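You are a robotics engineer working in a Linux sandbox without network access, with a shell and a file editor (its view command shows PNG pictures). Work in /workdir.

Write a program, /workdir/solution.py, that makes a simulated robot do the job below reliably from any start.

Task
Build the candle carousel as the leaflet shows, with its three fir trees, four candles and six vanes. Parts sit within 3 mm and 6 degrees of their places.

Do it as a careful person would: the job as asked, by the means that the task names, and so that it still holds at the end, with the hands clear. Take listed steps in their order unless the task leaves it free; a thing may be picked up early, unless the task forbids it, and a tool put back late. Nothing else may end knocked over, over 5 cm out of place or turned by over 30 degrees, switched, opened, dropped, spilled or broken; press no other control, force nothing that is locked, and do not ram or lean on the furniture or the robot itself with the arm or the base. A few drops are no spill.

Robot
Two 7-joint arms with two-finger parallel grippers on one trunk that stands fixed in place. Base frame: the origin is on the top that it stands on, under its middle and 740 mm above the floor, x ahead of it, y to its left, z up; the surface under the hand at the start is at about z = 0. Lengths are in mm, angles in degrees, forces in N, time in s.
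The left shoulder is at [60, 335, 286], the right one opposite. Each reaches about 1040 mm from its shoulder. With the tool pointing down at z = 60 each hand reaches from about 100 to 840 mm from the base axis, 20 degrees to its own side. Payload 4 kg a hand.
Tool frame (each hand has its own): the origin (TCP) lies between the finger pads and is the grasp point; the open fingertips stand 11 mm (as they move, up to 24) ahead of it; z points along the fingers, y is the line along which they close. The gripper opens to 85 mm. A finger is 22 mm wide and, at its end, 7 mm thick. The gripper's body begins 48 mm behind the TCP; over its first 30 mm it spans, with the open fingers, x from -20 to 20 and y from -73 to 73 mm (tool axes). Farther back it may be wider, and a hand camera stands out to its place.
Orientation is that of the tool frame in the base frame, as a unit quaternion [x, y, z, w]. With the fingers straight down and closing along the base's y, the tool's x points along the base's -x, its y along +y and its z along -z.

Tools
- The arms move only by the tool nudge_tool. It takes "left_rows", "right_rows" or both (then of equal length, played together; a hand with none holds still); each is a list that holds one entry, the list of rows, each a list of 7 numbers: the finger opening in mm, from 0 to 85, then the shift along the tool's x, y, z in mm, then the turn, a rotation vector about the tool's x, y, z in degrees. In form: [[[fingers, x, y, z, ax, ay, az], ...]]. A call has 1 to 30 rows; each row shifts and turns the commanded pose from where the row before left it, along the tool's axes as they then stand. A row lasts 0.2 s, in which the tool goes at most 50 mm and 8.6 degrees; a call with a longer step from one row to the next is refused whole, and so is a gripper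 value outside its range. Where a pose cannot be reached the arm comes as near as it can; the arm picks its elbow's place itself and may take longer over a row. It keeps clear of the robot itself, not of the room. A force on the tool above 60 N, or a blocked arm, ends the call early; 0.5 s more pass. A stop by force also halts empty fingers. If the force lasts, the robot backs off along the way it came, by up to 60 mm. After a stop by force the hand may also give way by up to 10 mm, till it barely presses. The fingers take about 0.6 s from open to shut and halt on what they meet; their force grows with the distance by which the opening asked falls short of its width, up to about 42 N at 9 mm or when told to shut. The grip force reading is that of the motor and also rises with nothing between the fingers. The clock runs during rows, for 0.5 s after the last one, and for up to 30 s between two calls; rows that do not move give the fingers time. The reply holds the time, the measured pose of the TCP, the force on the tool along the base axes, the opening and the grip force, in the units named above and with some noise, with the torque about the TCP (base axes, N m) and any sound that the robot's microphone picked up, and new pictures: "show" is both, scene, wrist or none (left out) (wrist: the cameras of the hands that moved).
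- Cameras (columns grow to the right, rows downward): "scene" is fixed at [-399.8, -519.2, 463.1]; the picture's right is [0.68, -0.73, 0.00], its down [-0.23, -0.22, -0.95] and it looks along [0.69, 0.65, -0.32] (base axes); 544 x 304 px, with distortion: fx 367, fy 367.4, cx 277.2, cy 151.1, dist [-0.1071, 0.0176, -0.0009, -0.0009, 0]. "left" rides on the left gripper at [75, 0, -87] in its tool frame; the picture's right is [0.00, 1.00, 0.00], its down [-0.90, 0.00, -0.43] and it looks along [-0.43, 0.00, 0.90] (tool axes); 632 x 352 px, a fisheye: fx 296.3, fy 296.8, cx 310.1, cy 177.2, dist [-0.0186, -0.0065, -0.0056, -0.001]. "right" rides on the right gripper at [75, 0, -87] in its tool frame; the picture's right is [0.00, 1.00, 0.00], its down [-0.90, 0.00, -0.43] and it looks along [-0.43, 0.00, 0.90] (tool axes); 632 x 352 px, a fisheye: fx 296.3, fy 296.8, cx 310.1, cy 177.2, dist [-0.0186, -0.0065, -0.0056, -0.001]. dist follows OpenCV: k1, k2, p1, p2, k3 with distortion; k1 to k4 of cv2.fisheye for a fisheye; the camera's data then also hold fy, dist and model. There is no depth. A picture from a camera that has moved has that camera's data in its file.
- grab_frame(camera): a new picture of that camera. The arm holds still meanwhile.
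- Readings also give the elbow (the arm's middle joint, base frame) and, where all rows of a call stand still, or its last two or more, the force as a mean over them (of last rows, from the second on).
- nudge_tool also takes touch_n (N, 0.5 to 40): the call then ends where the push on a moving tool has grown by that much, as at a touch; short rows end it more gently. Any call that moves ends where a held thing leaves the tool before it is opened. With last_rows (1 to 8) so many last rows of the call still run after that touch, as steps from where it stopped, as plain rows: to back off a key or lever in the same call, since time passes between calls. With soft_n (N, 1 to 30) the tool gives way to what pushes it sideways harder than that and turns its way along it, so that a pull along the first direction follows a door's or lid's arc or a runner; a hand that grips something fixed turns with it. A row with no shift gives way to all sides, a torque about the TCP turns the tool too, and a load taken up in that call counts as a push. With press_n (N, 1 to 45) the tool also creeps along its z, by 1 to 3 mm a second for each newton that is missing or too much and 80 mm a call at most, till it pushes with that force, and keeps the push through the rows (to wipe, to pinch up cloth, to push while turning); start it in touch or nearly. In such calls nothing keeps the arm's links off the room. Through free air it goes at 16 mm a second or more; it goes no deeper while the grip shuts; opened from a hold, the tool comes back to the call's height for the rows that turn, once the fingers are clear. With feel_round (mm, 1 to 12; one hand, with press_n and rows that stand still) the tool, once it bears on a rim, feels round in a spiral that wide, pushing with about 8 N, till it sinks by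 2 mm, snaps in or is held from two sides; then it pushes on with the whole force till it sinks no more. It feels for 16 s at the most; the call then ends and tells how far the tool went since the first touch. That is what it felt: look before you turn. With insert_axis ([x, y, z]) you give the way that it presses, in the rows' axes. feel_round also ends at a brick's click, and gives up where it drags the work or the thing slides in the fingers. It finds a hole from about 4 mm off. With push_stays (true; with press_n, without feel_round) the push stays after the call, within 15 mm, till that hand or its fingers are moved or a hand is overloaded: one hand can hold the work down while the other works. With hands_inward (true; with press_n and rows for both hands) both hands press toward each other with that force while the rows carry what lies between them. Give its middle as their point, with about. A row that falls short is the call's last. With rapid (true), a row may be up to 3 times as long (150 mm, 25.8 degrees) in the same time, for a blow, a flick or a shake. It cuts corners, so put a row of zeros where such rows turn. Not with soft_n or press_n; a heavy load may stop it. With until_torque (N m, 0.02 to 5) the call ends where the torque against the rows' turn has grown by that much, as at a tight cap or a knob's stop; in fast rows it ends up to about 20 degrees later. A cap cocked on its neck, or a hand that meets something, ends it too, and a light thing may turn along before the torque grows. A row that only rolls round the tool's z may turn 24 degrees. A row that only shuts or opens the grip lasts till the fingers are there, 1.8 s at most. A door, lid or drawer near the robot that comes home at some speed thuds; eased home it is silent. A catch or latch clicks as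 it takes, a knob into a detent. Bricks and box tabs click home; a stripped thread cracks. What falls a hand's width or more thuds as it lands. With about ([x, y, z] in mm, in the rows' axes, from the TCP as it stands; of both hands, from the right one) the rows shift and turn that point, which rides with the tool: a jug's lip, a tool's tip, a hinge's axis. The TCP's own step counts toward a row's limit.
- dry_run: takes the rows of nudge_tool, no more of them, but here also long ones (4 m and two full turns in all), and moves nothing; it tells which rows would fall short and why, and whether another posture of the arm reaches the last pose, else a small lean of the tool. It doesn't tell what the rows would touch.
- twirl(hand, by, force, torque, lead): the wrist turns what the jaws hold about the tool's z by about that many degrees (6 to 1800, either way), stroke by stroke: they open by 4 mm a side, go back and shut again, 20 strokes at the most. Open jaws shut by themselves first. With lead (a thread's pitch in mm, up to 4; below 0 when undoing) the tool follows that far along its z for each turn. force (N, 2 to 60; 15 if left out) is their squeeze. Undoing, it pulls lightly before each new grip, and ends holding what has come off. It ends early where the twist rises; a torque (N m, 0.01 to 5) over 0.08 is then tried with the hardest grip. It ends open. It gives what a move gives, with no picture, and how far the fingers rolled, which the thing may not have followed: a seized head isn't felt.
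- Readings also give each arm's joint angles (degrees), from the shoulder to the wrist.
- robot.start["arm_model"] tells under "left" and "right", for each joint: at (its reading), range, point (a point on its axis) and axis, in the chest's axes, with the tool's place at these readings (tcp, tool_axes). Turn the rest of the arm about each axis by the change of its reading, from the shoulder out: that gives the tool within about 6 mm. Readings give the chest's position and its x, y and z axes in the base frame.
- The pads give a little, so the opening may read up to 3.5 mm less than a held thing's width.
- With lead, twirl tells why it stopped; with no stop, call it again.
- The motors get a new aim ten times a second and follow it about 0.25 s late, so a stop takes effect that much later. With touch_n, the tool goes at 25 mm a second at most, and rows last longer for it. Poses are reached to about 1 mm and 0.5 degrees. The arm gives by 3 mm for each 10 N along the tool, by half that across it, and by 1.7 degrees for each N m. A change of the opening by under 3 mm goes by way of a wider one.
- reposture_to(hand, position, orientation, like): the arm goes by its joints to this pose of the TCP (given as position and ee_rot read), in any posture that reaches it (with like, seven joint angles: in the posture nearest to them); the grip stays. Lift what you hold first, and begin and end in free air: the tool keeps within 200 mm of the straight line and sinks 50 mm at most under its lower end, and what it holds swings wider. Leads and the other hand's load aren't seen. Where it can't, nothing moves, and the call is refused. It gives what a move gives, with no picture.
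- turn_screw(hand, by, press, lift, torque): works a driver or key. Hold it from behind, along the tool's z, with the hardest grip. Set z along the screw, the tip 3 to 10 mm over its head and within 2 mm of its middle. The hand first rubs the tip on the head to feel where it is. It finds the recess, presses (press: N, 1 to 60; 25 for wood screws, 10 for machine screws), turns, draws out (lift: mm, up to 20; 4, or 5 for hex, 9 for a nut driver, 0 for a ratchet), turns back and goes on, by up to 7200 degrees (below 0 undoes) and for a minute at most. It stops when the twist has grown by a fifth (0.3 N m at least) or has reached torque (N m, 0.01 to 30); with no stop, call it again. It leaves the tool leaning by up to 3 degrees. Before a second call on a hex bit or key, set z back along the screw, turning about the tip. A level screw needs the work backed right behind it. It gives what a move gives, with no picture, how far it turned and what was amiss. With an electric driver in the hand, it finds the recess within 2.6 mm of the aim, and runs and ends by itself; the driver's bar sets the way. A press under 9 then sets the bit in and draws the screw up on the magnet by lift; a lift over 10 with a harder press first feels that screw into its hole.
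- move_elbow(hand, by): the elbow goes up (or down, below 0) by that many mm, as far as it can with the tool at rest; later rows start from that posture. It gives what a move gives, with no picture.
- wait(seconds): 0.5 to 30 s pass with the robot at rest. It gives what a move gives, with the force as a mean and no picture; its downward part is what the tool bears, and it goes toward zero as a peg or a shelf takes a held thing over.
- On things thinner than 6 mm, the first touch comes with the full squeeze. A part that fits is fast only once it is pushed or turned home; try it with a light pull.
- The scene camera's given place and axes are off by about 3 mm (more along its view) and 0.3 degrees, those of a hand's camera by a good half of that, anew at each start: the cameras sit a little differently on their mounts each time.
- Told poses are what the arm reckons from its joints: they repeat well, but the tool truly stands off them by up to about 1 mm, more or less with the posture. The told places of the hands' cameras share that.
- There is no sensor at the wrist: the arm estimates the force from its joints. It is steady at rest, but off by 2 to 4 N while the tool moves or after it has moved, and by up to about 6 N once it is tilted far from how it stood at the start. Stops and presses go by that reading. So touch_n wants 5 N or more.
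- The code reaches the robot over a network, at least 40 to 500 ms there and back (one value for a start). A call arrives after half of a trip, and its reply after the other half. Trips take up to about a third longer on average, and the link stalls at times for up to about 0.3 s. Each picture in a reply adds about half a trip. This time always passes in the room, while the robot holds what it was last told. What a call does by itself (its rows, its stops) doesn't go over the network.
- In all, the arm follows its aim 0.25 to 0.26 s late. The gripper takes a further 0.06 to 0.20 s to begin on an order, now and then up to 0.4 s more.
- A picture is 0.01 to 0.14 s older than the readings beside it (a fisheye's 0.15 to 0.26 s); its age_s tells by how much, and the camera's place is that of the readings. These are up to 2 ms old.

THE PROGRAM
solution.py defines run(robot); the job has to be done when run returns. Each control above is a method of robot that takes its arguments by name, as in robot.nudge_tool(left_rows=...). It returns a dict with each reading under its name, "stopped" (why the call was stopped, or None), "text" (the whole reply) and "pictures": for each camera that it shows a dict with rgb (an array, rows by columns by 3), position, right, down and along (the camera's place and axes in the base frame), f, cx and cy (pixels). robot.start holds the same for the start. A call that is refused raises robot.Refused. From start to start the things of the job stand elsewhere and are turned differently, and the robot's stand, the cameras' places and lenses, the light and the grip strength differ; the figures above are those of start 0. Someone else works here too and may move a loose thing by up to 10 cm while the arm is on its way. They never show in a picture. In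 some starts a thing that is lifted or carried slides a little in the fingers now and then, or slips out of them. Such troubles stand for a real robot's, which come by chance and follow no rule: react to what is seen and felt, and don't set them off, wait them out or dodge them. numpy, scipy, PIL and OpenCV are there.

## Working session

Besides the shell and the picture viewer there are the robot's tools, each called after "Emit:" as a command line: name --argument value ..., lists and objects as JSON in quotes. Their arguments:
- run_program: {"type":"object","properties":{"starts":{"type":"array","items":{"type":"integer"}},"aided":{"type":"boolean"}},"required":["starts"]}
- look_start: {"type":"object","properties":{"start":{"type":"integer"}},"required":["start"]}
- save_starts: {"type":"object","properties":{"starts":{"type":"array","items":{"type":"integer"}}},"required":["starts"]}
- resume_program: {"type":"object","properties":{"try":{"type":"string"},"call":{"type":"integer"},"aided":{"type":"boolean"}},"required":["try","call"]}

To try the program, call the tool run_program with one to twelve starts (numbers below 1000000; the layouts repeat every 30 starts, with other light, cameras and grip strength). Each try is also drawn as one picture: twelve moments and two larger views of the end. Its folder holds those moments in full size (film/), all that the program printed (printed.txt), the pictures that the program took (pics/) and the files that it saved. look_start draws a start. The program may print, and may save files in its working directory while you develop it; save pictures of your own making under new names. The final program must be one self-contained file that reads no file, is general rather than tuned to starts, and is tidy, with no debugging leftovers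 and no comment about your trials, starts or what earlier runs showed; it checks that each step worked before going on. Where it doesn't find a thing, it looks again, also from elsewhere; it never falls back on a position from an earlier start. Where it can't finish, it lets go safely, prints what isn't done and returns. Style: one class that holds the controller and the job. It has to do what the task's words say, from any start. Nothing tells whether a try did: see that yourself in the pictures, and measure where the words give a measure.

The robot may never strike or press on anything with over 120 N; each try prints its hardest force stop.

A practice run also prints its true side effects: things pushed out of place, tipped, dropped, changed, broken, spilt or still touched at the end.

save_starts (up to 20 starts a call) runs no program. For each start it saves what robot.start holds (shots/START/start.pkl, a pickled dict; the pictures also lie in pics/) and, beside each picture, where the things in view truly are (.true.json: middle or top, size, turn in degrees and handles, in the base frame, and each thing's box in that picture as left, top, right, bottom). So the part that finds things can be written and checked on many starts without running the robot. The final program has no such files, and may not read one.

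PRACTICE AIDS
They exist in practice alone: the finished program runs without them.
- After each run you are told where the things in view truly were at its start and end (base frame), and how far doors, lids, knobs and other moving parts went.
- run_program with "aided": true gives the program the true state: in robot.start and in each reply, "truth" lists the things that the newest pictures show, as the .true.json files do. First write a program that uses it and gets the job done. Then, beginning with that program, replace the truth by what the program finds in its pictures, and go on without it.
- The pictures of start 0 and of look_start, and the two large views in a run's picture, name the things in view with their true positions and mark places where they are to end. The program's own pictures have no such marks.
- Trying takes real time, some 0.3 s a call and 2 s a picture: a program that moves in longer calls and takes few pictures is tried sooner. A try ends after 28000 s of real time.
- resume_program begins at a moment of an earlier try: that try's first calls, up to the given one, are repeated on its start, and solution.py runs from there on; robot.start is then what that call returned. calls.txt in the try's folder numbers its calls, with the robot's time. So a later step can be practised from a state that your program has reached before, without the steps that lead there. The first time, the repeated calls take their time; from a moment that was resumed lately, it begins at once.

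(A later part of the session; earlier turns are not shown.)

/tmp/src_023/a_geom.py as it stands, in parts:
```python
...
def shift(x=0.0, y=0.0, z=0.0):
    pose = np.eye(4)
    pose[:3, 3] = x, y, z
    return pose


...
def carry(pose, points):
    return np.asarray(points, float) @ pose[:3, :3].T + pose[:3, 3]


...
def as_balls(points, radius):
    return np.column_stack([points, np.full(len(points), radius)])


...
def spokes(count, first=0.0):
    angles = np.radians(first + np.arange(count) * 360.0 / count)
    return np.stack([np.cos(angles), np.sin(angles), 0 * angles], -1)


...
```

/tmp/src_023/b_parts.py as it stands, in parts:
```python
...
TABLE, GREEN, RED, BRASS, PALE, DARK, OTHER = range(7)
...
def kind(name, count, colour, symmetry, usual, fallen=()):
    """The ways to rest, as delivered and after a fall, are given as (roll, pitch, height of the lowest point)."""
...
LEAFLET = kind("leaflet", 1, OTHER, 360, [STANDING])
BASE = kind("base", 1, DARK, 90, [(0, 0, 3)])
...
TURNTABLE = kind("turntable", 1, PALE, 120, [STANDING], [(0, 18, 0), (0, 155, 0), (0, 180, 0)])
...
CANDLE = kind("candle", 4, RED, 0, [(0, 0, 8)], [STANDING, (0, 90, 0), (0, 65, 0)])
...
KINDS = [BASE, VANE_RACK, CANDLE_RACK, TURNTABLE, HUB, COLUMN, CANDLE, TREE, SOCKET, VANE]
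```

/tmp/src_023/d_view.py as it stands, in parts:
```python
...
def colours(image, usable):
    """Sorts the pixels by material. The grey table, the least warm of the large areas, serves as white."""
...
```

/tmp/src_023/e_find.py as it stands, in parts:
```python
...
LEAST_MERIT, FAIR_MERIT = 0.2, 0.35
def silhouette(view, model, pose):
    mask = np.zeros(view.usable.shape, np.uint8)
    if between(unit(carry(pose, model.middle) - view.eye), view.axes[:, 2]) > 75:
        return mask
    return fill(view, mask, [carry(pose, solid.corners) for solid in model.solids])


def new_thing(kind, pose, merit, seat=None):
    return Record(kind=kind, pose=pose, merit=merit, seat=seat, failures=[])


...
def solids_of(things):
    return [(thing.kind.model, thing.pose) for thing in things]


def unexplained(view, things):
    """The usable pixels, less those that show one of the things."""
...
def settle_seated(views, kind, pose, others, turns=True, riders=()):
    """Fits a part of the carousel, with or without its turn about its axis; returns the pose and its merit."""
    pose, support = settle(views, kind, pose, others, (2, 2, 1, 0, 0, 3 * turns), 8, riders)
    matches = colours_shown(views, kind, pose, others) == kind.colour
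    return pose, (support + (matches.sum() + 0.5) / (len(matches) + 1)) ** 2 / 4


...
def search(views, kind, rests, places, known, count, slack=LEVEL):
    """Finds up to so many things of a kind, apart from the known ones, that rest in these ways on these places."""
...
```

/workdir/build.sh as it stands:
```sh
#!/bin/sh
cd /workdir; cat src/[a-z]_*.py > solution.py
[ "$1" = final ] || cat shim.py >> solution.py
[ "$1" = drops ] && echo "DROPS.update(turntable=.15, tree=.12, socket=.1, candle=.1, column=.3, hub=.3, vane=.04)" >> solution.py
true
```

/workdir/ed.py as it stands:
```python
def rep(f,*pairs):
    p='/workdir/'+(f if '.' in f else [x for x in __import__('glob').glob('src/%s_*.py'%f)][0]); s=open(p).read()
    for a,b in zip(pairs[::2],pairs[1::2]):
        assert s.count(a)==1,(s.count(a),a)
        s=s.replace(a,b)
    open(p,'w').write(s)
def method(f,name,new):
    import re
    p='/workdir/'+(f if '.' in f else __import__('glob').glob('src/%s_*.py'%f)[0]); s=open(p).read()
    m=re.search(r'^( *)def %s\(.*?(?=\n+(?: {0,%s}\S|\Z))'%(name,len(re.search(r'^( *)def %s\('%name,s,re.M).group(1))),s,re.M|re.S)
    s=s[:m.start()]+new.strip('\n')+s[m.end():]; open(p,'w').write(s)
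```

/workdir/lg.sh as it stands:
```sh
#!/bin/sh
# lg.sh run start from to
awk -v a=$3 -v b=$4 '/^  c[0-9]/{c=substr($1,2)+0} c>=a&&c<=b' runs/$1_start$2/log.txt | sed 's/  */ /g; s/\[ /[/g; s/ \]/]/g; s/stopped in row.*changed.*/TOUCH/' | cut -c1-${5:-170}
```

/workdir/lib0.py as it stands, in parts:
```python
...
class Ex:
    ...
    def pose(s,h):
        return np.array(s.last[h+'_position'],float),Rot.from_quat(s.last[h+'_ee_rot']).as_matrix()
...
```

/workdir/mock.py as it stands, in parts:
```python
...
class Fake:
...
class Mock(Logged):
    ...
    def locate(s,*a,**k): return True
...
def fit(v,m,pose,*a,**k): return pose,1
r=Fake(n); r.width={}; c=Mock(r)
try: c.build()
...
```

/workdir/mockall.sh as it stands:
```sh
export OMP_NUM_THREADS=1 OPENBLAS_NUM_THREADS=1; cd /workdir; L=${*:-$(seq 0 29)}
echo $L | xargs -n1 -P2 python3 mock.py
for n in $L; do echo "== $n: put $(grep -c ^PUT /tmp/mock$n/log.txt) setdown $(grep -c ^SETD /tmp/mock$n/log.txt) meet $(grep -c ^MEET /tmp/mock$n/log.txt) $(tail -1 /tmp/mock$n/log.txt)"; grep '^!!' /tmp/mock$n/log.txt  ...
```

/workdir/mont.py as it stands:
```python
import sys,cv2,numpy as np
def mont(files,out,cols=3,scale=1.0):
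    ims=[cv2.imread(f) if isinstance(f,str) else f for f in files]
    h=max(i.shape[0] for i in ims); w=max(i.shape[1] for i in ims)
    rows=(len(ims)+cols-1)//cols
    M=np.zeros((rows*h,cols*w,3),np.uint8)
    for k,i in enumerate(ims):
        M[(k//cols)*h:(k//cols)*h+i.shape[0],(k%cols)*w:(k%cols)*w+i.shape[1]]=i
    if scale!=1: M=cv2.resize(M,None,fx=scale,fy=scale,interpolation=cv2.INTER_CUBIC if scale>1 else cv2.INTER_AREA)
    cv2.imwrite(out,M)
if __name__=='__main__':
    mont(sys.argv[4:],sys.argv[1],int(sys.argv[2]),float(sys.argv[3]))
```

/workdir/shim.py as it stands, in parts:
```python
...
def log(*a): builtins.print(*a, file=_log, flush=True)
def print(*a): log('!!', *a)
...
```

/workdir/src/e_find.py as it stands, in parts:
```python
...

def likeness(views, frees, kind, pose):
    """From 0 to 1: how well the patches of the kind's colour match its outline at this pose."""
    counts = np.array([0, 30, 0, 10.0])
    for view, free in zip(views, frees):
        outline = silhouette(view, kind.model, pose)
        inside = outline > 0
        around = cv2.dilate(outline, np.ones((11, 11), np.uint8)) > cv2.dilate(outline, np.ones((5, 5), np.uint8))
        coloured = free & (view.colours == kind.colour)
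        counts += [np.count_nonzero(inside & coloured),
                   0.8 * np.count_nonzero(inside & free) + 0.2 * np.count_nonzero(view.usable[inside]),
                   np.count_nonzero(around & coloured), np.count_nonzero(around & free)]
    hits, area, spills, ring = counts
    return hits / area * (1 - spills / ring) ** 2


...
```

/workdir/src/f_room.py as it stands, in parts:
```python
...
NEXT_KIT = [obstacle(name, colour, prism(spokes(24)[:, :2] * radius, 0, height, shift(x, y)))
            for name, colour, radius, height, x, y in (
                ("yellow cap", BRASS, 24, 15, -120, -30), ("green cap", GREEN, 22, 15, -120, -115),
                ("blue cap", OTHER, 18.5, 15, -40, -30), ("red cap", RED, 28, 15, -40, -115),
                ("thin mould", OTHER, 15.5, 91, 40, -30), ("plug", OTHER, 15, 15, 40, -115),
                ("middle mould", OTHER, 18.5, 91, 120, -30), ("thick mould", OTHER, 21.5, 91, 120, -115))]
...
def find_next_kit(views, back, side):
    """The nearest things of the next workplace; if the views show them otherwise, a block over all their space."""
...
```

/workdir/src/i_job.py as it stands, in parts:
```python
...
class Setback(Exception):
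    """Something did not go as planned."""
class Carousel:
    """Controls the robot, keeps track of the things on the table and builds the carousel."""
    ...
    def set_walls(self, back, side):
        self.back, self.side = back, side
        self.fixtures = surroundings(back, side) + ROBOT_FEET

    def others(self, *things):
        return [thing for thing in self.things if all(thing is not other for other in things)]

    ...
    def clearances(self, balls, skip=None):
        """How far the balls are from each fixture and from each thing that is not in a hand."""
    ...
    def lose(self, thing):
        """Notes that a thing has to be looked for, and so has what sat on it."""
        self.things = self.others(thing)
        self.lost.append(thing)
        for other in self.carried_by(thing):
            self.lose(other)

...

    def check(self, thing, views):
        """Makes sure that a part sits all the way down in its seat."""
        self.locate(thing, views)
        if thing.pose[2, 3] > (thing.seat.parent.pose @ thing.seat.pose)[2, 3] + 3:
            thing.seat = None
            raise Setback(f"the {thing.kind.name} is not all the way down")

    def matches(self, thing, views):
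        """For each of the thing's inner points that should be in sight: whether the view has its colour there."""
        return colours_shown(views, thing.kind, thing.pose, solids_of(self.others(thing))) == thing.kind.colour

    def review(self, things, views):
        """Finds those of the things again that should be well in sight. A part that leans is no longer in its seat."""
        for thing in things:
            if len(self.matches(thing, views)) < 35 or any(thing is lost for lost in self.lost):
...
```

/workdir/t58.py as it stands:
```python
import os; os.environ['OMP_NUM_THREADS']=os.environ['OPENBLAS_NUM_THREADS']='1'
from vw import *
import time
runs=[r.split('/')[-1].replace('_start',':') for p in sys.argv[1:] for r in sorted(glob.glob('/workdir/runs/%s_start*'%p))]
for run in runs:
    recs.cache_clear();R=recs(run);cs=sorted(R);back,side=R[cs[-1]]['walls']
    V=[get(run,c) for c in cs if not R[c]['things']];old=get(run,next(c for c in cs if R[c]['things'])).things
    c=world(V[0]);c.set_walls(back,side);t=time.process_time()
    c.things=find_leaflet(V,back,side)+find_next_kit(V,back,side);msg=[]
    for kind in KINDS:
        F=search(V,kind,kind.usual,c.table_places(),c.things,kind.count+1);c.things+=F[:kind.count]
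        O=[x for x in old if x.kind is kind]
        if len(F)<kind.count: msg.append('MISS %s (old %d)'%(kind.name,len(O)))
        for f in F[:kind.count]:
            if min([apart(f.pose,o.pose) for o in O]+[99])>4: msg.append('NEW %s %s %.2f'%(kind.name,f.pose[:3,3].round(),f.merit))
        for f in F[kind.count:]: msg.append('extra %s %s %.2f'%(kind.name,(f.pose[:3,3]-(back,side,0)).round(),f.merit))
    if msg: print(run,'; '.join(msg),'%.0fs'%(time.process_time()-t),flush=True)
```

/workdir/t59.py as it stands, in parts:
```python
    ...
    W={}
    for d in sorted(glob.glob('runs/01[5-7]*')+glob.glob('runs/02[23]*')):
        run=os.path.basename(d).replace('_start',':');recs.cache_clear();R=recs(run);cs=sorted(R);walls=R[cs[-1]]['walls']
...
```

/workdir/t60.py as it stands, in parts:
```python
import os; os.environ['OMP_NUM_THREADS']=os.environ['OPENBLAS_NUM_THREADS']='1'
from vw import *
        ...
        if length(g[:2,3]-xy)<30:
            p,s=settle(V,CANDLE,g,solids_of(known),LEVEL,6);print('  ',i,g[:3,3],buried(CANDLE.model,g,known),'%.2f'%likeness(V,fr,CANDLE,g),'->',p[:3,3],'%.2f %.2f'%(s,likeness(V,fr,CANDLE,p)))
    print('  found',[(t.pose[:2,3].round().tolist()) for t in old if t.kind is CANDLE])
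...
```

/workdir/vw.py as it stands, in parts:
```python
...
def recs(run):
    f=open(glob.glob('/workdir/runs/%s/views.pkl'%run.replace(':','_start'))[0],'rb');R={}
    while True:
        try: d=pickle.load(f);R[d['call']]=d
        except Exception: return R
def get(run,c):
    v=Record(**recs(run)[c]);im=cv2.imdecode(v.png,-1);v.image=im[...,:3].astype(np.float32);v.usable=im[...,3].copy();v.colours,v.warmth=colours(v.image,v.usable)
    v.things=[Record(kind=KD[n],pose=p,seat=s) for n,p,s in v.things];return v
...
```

View /workdir/v/a.png

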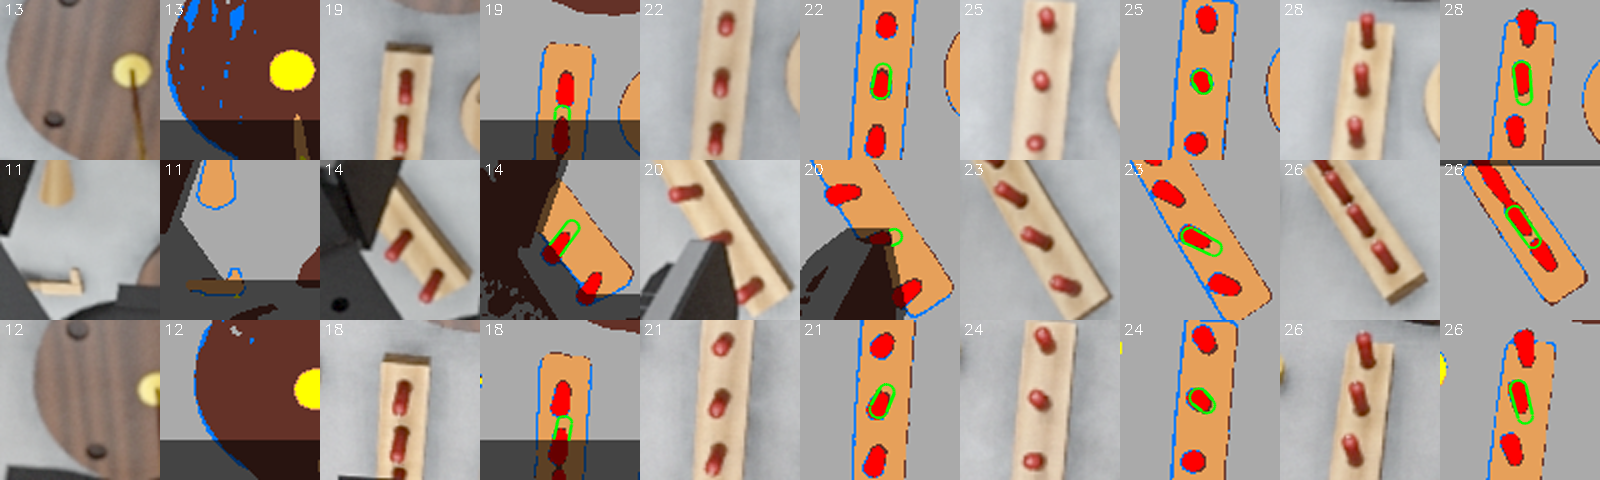

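```bash
cd /workdir && cat > t61.py <<'EOF'
from vw import *
for run,xy in(('022:162',(350.75,-276.27)),('023:180',(186.6,-54.26)),('023:190',(315,-267))):
    recs.cache_clear();R=recs(run);cs=sorted(R)
    V=[get(run,c) for c in cs if not R[c]['things']];old=get(run,next(c for c in cs if R[c]['things'])).things
    known=[t for t in old if t.kind.name in('leaflet','base','vane rack','candle rack','turntable','hub','column')]
    print([(t.kind.name,t.pose[:3,3].round().tolist()) for t in known])
    for v in V:
        o=silhouette(v,CANDLE.model,shift(*xy,8));f=unexplained(v,known);i=o>0
        a=cv2.dilate(o, np.ones((11, 11), np.uint8)) > cv2.dilate(o, np.ones((5, 5), np.uint8));col=f&(v.colours==RED)
        print(run,v.call,'inside',i.sum(),'hits',(i&col).sum(),'free',(i&f).sum(),'spills',(a&col).sum(),'ring',(a&f).sum(),a.sum())
EOF
python3 t61.py
```

```text
[('leaflet', [549.0, -54.0, 0.0]), ('base', [398.0, -49.0, 0.0]), ('vane rack', [338.0, 235.0, 1.0]), ('candle rack', [348.0, -301.0, 0.0]), ('turntable', [470.0, -279.0, 0.0]), ('hub', [495.0, 162.0, 1.0]), ('column', [705.0, 248.0, -1.0])]
022:162 11 inside 0 hits 0 free 0 spills 0 ring 0 0
022:162 13 inside 0 hits 0 free 0 spills 0 ring 0 0
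022:162 19 inside 194 hits 3 free 9 spills 26 ring 28 251
022:162 22 inside 153 hits 98 free 127 spills 0 ring 0 258
022:162 25 inside 103 hits 87 free 101 spills 0 ring 0 228
022:162 28 inside 182 hits 112 free 130 spills 0 ring 3 276
[('leaflet', [548.0, 144.0, 0.0]), ('base', [379.0, 180.0, 2.0]), ('vane rack', [339.0, 434.0, -1.0]), ('candle rack', [171.0, -33.0, 2.0]), ('turntable', [456.0, -91.0, 3.0]), ('hub', [494.0, 370.0, 0.0]), ('column', [466.0, 514.0, -1.0])]
023:180 8 inside 0 hits 0 free 0 spills 0 ring 0 0
023:180 11 inside 0 hits 0 free 0 spills 0 ring 0 0
023:180 14 inside 190 hits 62 free 77 spills 0 ring 6 324
023:180 20 inside 177 hits 0 free 2 spills 0 ring 3 294
023:180 23 inside 186 hits 105 free 121 spills 0 ring 38 300
023:180 26 inside 193 hits 127 free 151 spills 51 ring 60 324
[('leaflet', [548.0, -55.0, 0.0]), ('base', [390.0, -47.0, 1.0]), ('vane rack', [339.0, 233.0, 1.0]), ('candle rack', [311.0, -292.0, 0.0]), ('turntable', [452.0, -334.0, 1.0]), ('hub', [493.0, 175.0, 2.0]), ('column', [513.0, 291.0, -1.0])]
023:190 10 inside 0 hits 0 free 0 spills 0 ring 0 0
023:190 12 inside 0 hits 0 free 0 spills 0 ring 0 0
023:190 18 inside 193 hits 33 free 42 spills 29 ring 32 294
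023:190 21 inside 147 hits 92 free 111 spills 0 ring 0 270
023:190 24 inside 121 hits 85 free 105 spills 0 ring 6 246
023:190 26 inside 186 hits 113 free 126 spills 0 ring 9 288
```

```bash
cd /workdir && python3 - <<'EOF'
from ed import *
rep('e','''                   np.count_nonzero(around & coloured), np.count_nonzero(around & free)]
    hits, area, spills, ring = counts
''','''                   np.count_nonzero(around & coloured),
                   0.8 * np.count_nonzero(around & free) + 0.2 * np.count_nonzero(view.usable[around])]
    hits, area, spills, ring = counts
''')
method('e','likeness','''
def likeness(views, frees, kind, pose):
    """From 0 to 1: how well the patches of the kind's colour match its outline at this pose."""
    coloured, areas = np.zeros(2), np.array([30.0, 10.0])
    for view, free in zip(views, frees):
        outline = silhouette(view, kind.model, pose)
        around = cv2.dilate(outline, np.ones((11, 11), np.uint8)) > cv2.dilate(outline, np.ones((5, 5), np.uint8))
        for number, region in enumerate((outline > 0, around)):
            coloured[number] += np.count_nonzero(view.colours[region & free] == kind.colour)
            areas[number] += 0.8 * np.count_nonzero(free[region]) + 0.2 * np.count_nonzero(view.usable[region])
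    inside, outside = coloured / areas
    return inside * (1 - outside) ** 2
''')
EOF
./build.sh && grep -n "look" runs/023_start201/log.txt | awk '{print $2}' | tr '\n' ' ' | cut -c1-400; cat mkres.py; (python3 t58.py 023 017 > /tmp/a 2>&1 & python3 t58.py 022 016 > /tmp/b 2>&1 &)
```

```text
c11 c14 c17 c23 c26 c29 c35 c40 c43 c50 c55 c60 c64 c70 c76 c81 c87 c93 c100 c105 c109 c115 c125 c130 c136 c142 c148 c153 c156 c162 c167 c175 c177 c183 c189 c195 c200 c205 c211 c220 c222 c225 c228 c230 c232 c235 c238 c240 c242 c245 c248 c250 c252 c255 c258 c260 c262 c265 c268 c270 c272 c275 c278 c280 c282 c285 c288 c290 c292 c295 c298 c300 c302 c305 c308 c310 c312 c315 c318 c320 c322 c325 c328 c33
# appends a state restorer to solution.py: python3 mkres.py RUN LOOKCALL
from vw import *
v=get(sys.argv[1],int(sys.argv[2]))
S=[(t.kind.name,t.pose.round(5).tolist(),t.seat) for t in v.things]
open('solution.py','a').write('''
STATE=%r
WALLS=%r
def _survey(s):
    s.set_walls(*WALLS); KD={k.name:k for k in KINDS+[LEAFLET]}
    s.opening={h:round(s.gap(h)) for h in SIDES}
    s.things=[new_thing(KD[n],frame(Rotation.from_matrix(np.array(p)[:3,:3]).as_matrix(),np.array(p)[:3,3]),.8) for n,p,_ in STATE]
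    for st in STEPS:
        for t,(_,_,seat) in zip(s.things,STATE):
            if t.kind is st.kind and seat: t.seat=min(s.free_seats(st),key=lambda q:apart(q.parent.pose@q.pose,t.pose))
Logged.survey=_survey
'''%(S,tuple(map(float,v.walls))))
off=open('runs/%s/log.txt'%sys.argv[1].replace(':','_start')).readline()[8:].replace('array','np.array')
open('solution.py','a').write('''
OFFS=%s
def mount_offset(p): return OFFS[p['hand']]
_run=run
def run(robot):
    robot.start['pictures']={h:dict(hand=h,rgb=np.zeros(3)) for h in SIDES}; _run(robot)
'''%off)
```

```bash
cd /workdir && sed -i 's/KINDS+\[LEAFLET\]}/KINDS+[LEAFLET]+NEXT_KIT}/' mkres.py && python3 - <<'EOF'
s=open('/workdir/mkres.py').read()
s=s.replace("S=[(t.kind.name","""if not any(t.kind is NEXT_KIT[0] for t in v.things):
    R=recs(sys.argv[1]);v.things+=find_next_kit([get(sys.argv[1],c) for c in sorted(R) if not R[c]['things']],*v.walls)
S=[(t.kind.name""")
open('/workdir/mkres.py','w').write(s)
EOF
./build.sh && python3 mkres.py 023:201 211 && echo "del STEPS[3:]" >> solution.py && sed -n 210,214p runs/023_start201/calls.txt | cut -c1-120
```

```text
210 526.0 s nudge_tool
211 527.0 s nudge_tool
212 529.0 s nudge_tool
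213 537.9 s reposture_to
214 539.7 s reposture_to
```

Emit:
resume_program --try "023_start201" --call 212

```text
start 201: the program ran to its end; ended at 640 s after 48 calls; force stops 0; side effects: none; picture: runs/024_start201/film.png
truly, at the start (base frame, mm): carousel base middle [348.0, 81.0, 112.0], turned -81.0 degrees; carousel turntable middle [397.0, -150.0, 17.0], turned -91.0 degrees; wooden fir tree middle [540.0, -194.0, 35.0], turned -103.0 degrees; wooden fir tree middle [275.0, -111.0, 35.0], turned -52.0 degrees; wooden fir tree middle [435.0, -316.0, 35.0], turned 12.0 degrees; brass candle socket middle [287.0, -261.0, 15.0], turned 66.0 degrees; small red candle middle [181.0, -95.0, 47.0], turned -79.0 degrees; brass candle socket middle [102.0, 38.0, 15.0], turned 67.0 degrees; small red candle middle [191.0, -144.0, 47.0], turned -79.0 degrees; brass candle socket middle [314.0, -352.0, 15.0], turned -174.0 degrees; small red candle middle [201.0, -193.0, 47.0], turned -79.0 degrees; brass candle socket middle [497.0, -301.0, 15.0], turned -63.0 degrees; small red candle middle [211.0, -242.0, 47.0], turned -79.0 degrees; turned column middle [148.0, 312.0, 55.0], turned 7.0 degrees; fan hub middle [441.0, 280.0, 21.0], turned -99.0 degrees; fan vane middle [138.0, 443.0, 11.0], turned 16.0 degrees
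truly, at the end (base frame, mm): carousel base middle [348.0, 81.0, 112.0], turned -81.0 degrees; carousel turntable middle [348.0, 82.0, 49.0], turned -20.0 degrees; wooden fir tree middle [340.0, 125.0, 71.0], turned 56.0 degrees; wooden fir tree middle [388.0, 67.0, 71.0], turned -163.0 degrees; wooden fir tree middle [314.0, 54.0, 71.0], turned -158.0 degrees; brass candle socket middle [422.0, 27.0, 31.0], turned 14.0 degrees; small red candle middle [181.0, -95.0, 47.0], turned -79.0 degrees; brass candle socket middle [403.0, 156.0, 31.0], turned 106.0 degrees; small red candle middle [191.0, -144.0, 47.0], turned -79.0 degrees; brass candle socket middle [293.0, 7.0, 31.0], turned -53.0 degrees; small red candle middle [201.0, -193.0, 47.0], turned -79.0 degrees; brass candle socket middle [273.0, 136.0, 31.0], turned -24.0 degrees; turned column middle [148.0, 312.0, 55.0], turned 7.0 degrees; fan hub middle [441.0, 280.0, 21.0], turned -99.0 degrees; fan vane middle [138.0, 443.0, 11.0], turned 16.0 degrees; fan vane middle [235.0, 603.0, 11.0], turned 106.0 degrees
```

```bash
cd /workdir && cat > t62.py <<'EOF'
import re,glob,numpy as np
A=lambda s:np.array(s.split(),float)
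for f in sorted(glob.glob('runs/0*/log.txt')):
    t=open(f).read()
    if 'DROP' in t: continue
    c=0;out=[];why=''
    for l in t.split('\n'):
        if m:=re.match(r'  c(\d+)',l): c=int(m[1])
        if l.startswith('!! Setback'): why='drop' if 'left the' in l else 'miss' if 'get hold' in l else 'gone' if 'not where' in l else 'other'
        if (m:=re.match(r' locate (\D+) merit \S+ \[.*?\] \[.*?\] d \[(.*?)\]',l)) and np.hypot(*A(m[2])[:2])>25: out.append('%s@%d loc %.0f'%(m[1],c,np.hypot(*A(m[2])[:2])))
        if m:=re.match(r'SEEK (\D+) \[(.*?)\]',l): n,p,c0=m[1],A(m[2]),c
        if (m:=re.match(r'SEEK got \S+ \[(.*?)\]',l)) and why in('miss','gone') and np.hypot(*(A(m[1])-p)[:2])>25: out.append('%s@%d %s %.0f'%(n,c0,why,np.hypot(*(A(m[1])-p)[:2])))
    if out: print(f[5:-8],'; '.join(out)[:150])
EOF
python3 t62.py; cat /tmp/a /tmp/b
```

```text
009_start0 socket@159 loc 83
010_start31 socket@98 miss 62
010_start34 socket@144 miss 57
010_start36 socket@101 miss 79
010_start38 socket@120 miss 59
012_start33 turntable@26 miss 73
012_start36 socket@149 gone 92
012_start43 socket@107 miss 57
012_start44 socket@109 miss 62
012_start45 turntable@27 miss 74
015_start65 turntable@40 miss 69
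015_start69 socket@1132 loc 137; socket@1215 loc 130; candle@1215 loc 130; candle@1320 loc 130; candle@1497 loc 130; candle@1779 loc 131; socket@1994 loc 129; can
015_start83 socket@157 miss 65
015_start89 vane@443 loc 27
016_start112 socket@181 miss 64
016_start115 socket@132 miss 85
016_start70 socket@209 miss 52
017_start102 base@62 gone 63
017_start71 candle@238 gone 121
017_start73 turntable@42 miss 67
023_start184 socket@190 miss 96
023_start188 turntable@38 miss 94
023_start193 socket@196 miss 58
023_start194 socket@181 miss 85
023_start198 socket@140 miss 84
023_start201 socket@167 gone 92
023:180 NEW candle [187. -54.   8.] 0.60 23s
023:190 NEW candle [ 314. -268.    8.] 0.75 24s
017:102 NEW candle [ 350. -276.    8.] 0.69 25s
022:153 extra vane rack [-200. -404.   -0.] 0.21 27s
022:162 NEW candle [ 351. -276.    8.] 0.71 23s
```

```bash
cd /workdir && sh lg.sh 017 102 50 84 150 | cut -c1-150; echo; sh lg.sh 023 188 33 38 150;  echo; sh lg.sh 023 201 164 168 150
```

```text
 c50 135s r gl [351.5 -162.5 310.] err [-0.3 0.1 -0.1] F [0.2 -0.2 0.3] gap 46.4 
 c51 137s r rep [381.7 -237.5 209.9] err [0.2 0.2 0.] F [0.1 -0.8 0.8] gap 45.9 
 c52 140s r rep [468.7 -271. 149.8] err [-0.2 -0.4 -0.2] F [-1.5 -0.1 1.5] gap 45.9 
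 c53 look r
 locate turntable merit 0.92 [468.3 -279.7 -0.4] [30. 0. 0.] d [-0.4 -0.4 -0.8] [0. 0. -0.4]
 c54 142s r gl [468.3 -271.4 149.] err [0.5 0. -0.3] F [-1.5 0.4 1.2] gap 45.9 
 c55 147s r gl {'touch_n': 9} [468.3 -271.4 39.] err [0.2 -0.7 -0.5] F [-0.5 0.5 2.4] gap 45.9 
 c56 149s r gl [468.3 -271.4 39.] err [0.3 -0.7 -0.4] F [-0.1 0.5 2.1] gap 28.1 
 c57 151s r gl [468.3 -271.4 149.] err [-0.1 -1.1 -0.5] F [-0.8 0. 0.2] gap 28.1 
 c58 look r
 grip turntable merit 0.85 at [16.5 -0.4 35.5] d [0. -0.4 -1.2] [0.2 -0.2 -0.3]
PUT turntable right [391.6 -44.6 72.] [142.9 35.8 179.6] cost 1.3
 c59 153s r rep [468.3 -230.3 205.6] err [-0.1 0.4 -0.3] F [0.4 -1.1 -1.] gap 28.1 
 c60 155s r rep [445.9 -129.2 278.7] err [-0.1 0.3 -0.1] F [-0.1 0.6 -0.1] gap 28.1 
 c61 156s r rep [391.6 -44.6 353.5] err [0.2 0.4 0.3] F [0.3 0.1 -2.2] gap 28.1 
 c62 look r
 grip turntable merit 0.83 at [16.3 -0.3 35.6] d [-0.1 0. 0.1] [-0.1 -0. -0.]
 locate base merit 0.00 [397.4 -49.1 -0.4] [-6.7 0. 0.] d [0. 0. 0.] [0. 0. 0.]
!! Setback: the base is not where it should be
SEEK base [397.4 -49.1 -0.4] [-6.7 0. 0.]
 c63 160s r rep [467.2 -114.1 438.7] err [0.5 0.1 -0.3] F [-0.2 0.5 -2.] gap 28.1 
 c64 162s r rep [511.2 -214.9 569.5] err [-0.5 -0.3 1.] F [0.5 1.3 -2.7] gap 28.1 
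 c65 164s r rep [484.4 -330. 732.3] err [-0.2 0.2 0.1] F [0.9 0.9 -1.7] gap 28.1 
 c66 167s l rep [568.8 205.5 603.6] err [0. 0.5 -0.] F [-0.7 -0.5 0.] gap 85.3 
 c67 169s l rep [575.8 50.8 459.3] err [0.3 0.2 -0.1] F [-0.2 -0.6 0.9] gap 85.3 
 c68 170s l rep [507.4 -89.1 310.] err [-0. 0. -0.3] F [-0.4 -0.1 1.] gap 85.3 
 c69 look l
 c70 175s l rep [457.3 -29.7 297.8] err [0. -0.2 0.4] F [-0.1 -0.7 2.1] gap 85.3 
 c71 178s l rep [397.4 20.9 310.] err [-0.1 0.4 -0.1] F [0.6 -0.2 -0.2] gap 85.3 
 c72 look l
 c73 181s l rep [287.4 -89.1 310.] err [-0.5 -0.1 -0.3] F [0.8 0.2 0.9] gap 85.3 
 c74 look l
 c75 185s l rep [347.1 -139.9 297.5] err [-0. -0.1 -0.1] F [0.2 0.7 1.3] gap 85.3 
 c76 188s l rep [397.4 -199.1 310.] err [0.1 -0.2 0.4] F [-0.1 0.8 0.7] gap 85.3 
 c77 look l
SEEK got 0.84 [346. -12.7 -1.1] [-0.1 -0. -0.] cpu 3
 c78 look r
 grip turntable merit 0.79 at [16. -0.2 36.1] d [-0.3 0.1 0.5] [-0.1 0.1 -0.2]
PUT turntable right [350. -19.7 71.5] [-60.7 35.9 179.5] cost 1.1
 c79 194s l rep [505.5 -83.6 423.2] err [-0.2 0.1 0.4] F [-1. -0.7 0.6] gap 85.3 
 c80 196s l rep [559.5 60.9 534.2] err [-0.5 -0.1 0.6] F [-1.4 0.7 0.8] gap 85.3 
 c81 199s l rep [551.1 208.5 638.8] err [0.5 -0.7 -0.6] F [-2.1 0.2 2.2] gap 85.3 
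 c82 201s l rep [484.4 330. 732.3] err [0. -0.2 -0.1] F [-1.5 -1.5 0.5] gap 85.3 
 c83 204s r rep [485.9 -156. 497.1] err [0.2 -0.3 -0.3] F [1.5 -0.7 -0.3] gap 28.1 
 c84 207s r rep [350. -19.7 353.] err [-0.5 0.5 -0.5] F [2. -1.2 -1.] gap 28.1 

 c33 look r
 locate turntable merit 0.95 [427.4 -306.6 -0.3] [-34.4 0. 0.] d [0.5 0.1 -0.7] [0. 0. -0.1]
 c34 98s r gl [432.1 -299.8 149.1] err [-0.1 0.7 -0.4] F [2. 0.2 2.4] gap 46.0 
 c35 103s r gl {'touch_n': 9} [432.1 -299.8 39.1] err [-0.3 -1. -0.5] F [1.7 -0.1 2.] gap 46.0 
 c36 104s r gl [432.1 -299.8 39.1] err [-0.2 -1. -0.3] F [1.8 0.1 1.7] gap 0.0 
 c37 106s r gl [432.1 -299.8 39.1] err [-0.2 -1. -0.4] F [1.7 0.2 1.7] gap 45.6 
!! Setback: the right hand did not get hold of the turntable
 c38 108s r gl [432.1 -299.8 149.1] err [-1.4 -0.3 -0.2] F [0.4 -0.8 1.7] gap 45.6 
SEEK turntable [427.4 -306.6 -0.3] [-34.4 0. 0.]

 c164 408s r rep [392.2 -183.3 105.6] err [0.1 -0.2 0.2] F [1.8 -0.1 -0.5] gap 38.1 
 c165 412s r rep [314.3 -350.1 110.3] err [0.2 -0.3 -0.1] F [1.6 0.7 -0.3] gap 38.1 
 c166 414s r gl [314.3 -350.1 110.3] err [0.2 -0.1 -0.2] F [1.5 1. -0.4] gap 48.0 
 c167 look r
 locate socket merit 0.00 [313. -352.4 -0.7] [0. 0. -0.] d [0. 0. 0.] [0. 0. 0.]
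!! Setback: the socket is not where it should be
SEEK socket [313. -352.4 -0.7] [0. 0. -0.]
 c168 417s l rep [524.2 196.7 291.8] err [-0.2 0. 0.7] F [1.2 0.1 -1.] gap 38.1 
```

```bash
cd /workdir && cat /tmp/b; cat > t63.py <<'EOF'
import os; os.environ['OMP_NUM_THREADS']=os.environ['OPENBLAS_NUM_THREADS']='1'
from vw import *
import re
good,bad,D=[],[],[]
for d in sorted(glob.glob('runs/01[67]*')+glob.glob('runs/02[23]*')):
    run=os.path.basename(d).replace('_start',':');recs.cache_clear()
    c=int(re.search(r'LOWERED turntable.*?c(\d+) look',open(d+'/log.txt').read(),re.S)[1]);v=get(run,c)
    b=[t for t in v.things if t.kind is BASE][0];o=solids_of([t for t in v.things if t is not b])
    p,m=settle_seated([v],BASE,b.pose,o,False);good.append(m);D.append((p-b.pose)[:3,3])
    bad+=[settle_seated([v],BASE,shift(*s*r)@b.pose,o,False)[1] for s in spokes(6) for r in(70,95)]
print(np.sort(good)[:8],np.abs(D).max(0),np.percentile(bad,[50,75,90,100]),np.mean(np.array(bad)>.2),np.mean(np.array(bad)>.35))
EOF
python3 t63.py
```

```text
022:153 extra vane rack [-200. -404.   -0.] 0.21 27s
022:162 NEW candle [ 351. -276.    8.] 0.71 23s
[0.55 0.59 0.6  0.64 0.65 0.68 0.7  0.71] [2.26 1.45 2.68] [0.13 0.18 0.24 0.37] 0.1753472222222222 0.005208333333333333
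```

```bash
cd /workdir && python3 - <<'EOF'
from ed import *
method('i','check','''
    def check(self, thing, views):
        """Makes sure that a part sits all the way down in its seat, and that the base is still under the first."""
        parent = thing.seat.parent
        if thing.kind is TURNTABLE:
            _, merit = settle_seated(views, BASE, parent.pose, solids_of(self.others(parent)), turns=False)
            if merit < FAIR_MERIT:
                self.lose(parent)
                raise Setback("the base is not under the turntable")
        self.locate(thing, views)
        if thing.pose[2, 3] > (parent.pose @ thing.seat.pose)[2, 3] + 3:
            thing.seat = None
            raise Setback(f"the {thing.kind.name} is not all the way down")
''')
rep('mock.py','r=Fake(n);','''if os.environ.get('MOVE'):
    rng=np.random.default_rng(int(os.environ['MOVE'])+int(n));KD={k.name:k for k in KINDS+[LEAFLET]}
    w=Carousel.__new__(Carousel);w.set_walls(B,W);w.held={};w.things=[new_thing(KD[m],p,1) for m,p in F if m!='base'];p=[p for m,p in F if m=='base'][0]
    for k in range(200):
        T=shift(*spokes(1,rng.uniform(0,360))[0]*rng.uniform(50,100))@p
        if w.clearances(as_balls(carry(T,BASE.model.cloud),0))[1:].min()>8: log('!! moved',p[:2,3],T[:2,3]);p[:]=T;break
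    else: log('no room');sys.exit()
r=Fake(n);''')
EOF
./build.sh; sleep 60; cat /tmp/a /tmp/b; pgrep -f t58 | wc -l; MOVE=1 sh mockall.sh 2>&1 | cut -c1-150
```

```text
023:180 NEW candle [187. -54.   8.] 0.60 23s
023:190 NEW candle [ 314. -268.    8.] 0.75 24s
017:102 NEW candle [ 350. -276.    8.] 0.69 25s
022:153 extra vane rack [-200. -404.   -0.] 0.21 27s
022:162 NEW candle [ 351. -276.    8.] 0.71 23s
016:72 NEW candle [ 351. -279.    8.] 0.75 25s
2
Still running in the background as job /tmp/bash_jobs.1000/482c34c8715f (pid 12284).
```

```bash
cd /workdir; tail -n +8 /tmp/bash_jobs.1000/482c34c8715f/stdout | tr '\n' ' ' | sed 's/== /\n/g' | sed 's/  */ /g; s/setdown/sd/; s/ s real//; s/!! //g' | cut -c1-260; echo; cat /tmp/a /tmp/b | wc -l
```

```text
0: put 20 sd 0 meet 12 END 1120 s sim, 116, 544 calls 1 moved [379.6 178.6] [412.6 116.4] 
1: put 20 sd 0 meet 12 END 1057 s sim, 99, 521 calls 1 moved [379.9 22.2] [400. 71.] 
2: put 20 sd 0 meet 10 END 1019 s sim, 33, 489 calls 1 moved [400.7 243.1] [343.2 250.7] 
3: put 20 sd 0 meet 10 END 1053 s sim, 53, 508 calls 1 moved [385.1 209.5] [356.5 160.6] 
4: put 20 sd 0 meet 6 END 984 s sim, 74, 477 calls 1 moved [376.8 43.8] [353.2 -3.7] 
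5: put 20 sd 0 meet 10 END 983 s sim, 51, 485 calls 1 moved [393.4 352.9] [346.6 403.3] 
6: put 20 sd 0 meet 8 END 966 s sim, 38, 461 calls 1 moved [383.5 241.7] [305.9 239.5] 
7: put 20 sd 0 meet 8 END 968 s sim, 77, 476 calls 1 moved [338.9 203.5] [342.3 266.3] 
8: put 20 sd 0 meet 12 END 1097 s sim, 113, 532 calls 1 moved [374.7 -47.5] [418.8 -94.3] 
9: put 20 sd 0 meet 7 END 928 s sim, 48, 460 calls 1 moved [279. 105.5] [201.1 65.3] 
10: put 20 sd 0 meet 8 END 975 s sim, 89, 473 calls 1 moved [391.7 -46.6] [342.7 -62.2] 
11: put 20 sd 0 meet 9 END 1051 s sim, 100, 499 calls 1 moved [394.2 82.5] [318.3 65. ] 
12: put 0 sd 0 meet 0 END 99 s sim, 1, 36 calls 1 moved [397.2 -48.9] [341.7 -55.1] 1 Traceback (most recent call last): 
13: put 20 sd 0 meet 12 END 1070 s sim, 115, 534 calls 1 moved [361.8 43.1] [420.6 61. ] 
14: put 0 sd 0 meet 0 no room 
15: put 20 sd 0 meet 8 END 986 s sim, 95, 477 calls 1 moved [373.4 46.3] [336.5 11. ] 
16: put 20 sd 0 meet 8 END 944 s sim, 50, 461 calls 1 moved [249.8 251.8] [282.5 203.8] 
17: put 20 sd 0 meet 10 END 1026 s sim, 62, 495 calls 1 moved [393.5 150.6] [324.2 201.4] 
18: put 20 sd 0 meet 8 END 958 s sim, 65, 473 calls 1 moved [385.2 436.4] [300.7 482.6] 
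19: put 20 sd 0 meet 10 END 1012 s sim, 56, 484 calls 1 moved [363.7 268.1] [309.9 250.2] 
20: put 20 sd 0 meet 10 END 1007 s sim, 58, 485 calls 1 moved [402.8 357.3] [391.9 415.3] 
21: put 20 sd 0 meet 15 END 1151 s sim, 176, 542 calls 1 moved [348. 81.4] [308. 126.] 3 Setback: there is no free way for the left hand 
22: put 20 sd 0 meet 10 END 1065 s sim, 97, 515 calls 1 moved [324.2 175.6] [362.7 215.9] 
23: put 20 sd 0 meet 12 END 1060 s sim, 96, 510 calls 1 moved [401.9 142.9] [334.7 108.8] 
24: put 20 sd 0 meet 11 END 1111 s sim, 109, 509 calls 1 moved [389.9 -67.1] [416.5 -24.7] 
25: put 20 sd 0 meet 10 END 1070 s sim, 108, 513 calls 1 moved [381.3 33. ] [319.7 36.3] 
26: put 20 sd 0 meet 10 END 966 s sim, 56, 466 calls 1 moved [361.2 546.5] [421. 550.3] 
27: put 20 sd 0 meet 12 END 1039 s sim, 78, 506 calls 1 moved [398.2 188.1] [403.3 136.7] 
28: put 20 sd 0 meet 12 END 1160 s sim, 132, 557 calls 1 moved [355.8 -16.1] [315.6 -59.7] 
29: put 20 sd 0 meet 8 END 999 s sim, 84, 487 calls 1 moved [326.6 86.9] [333. 158.1] 

6
```

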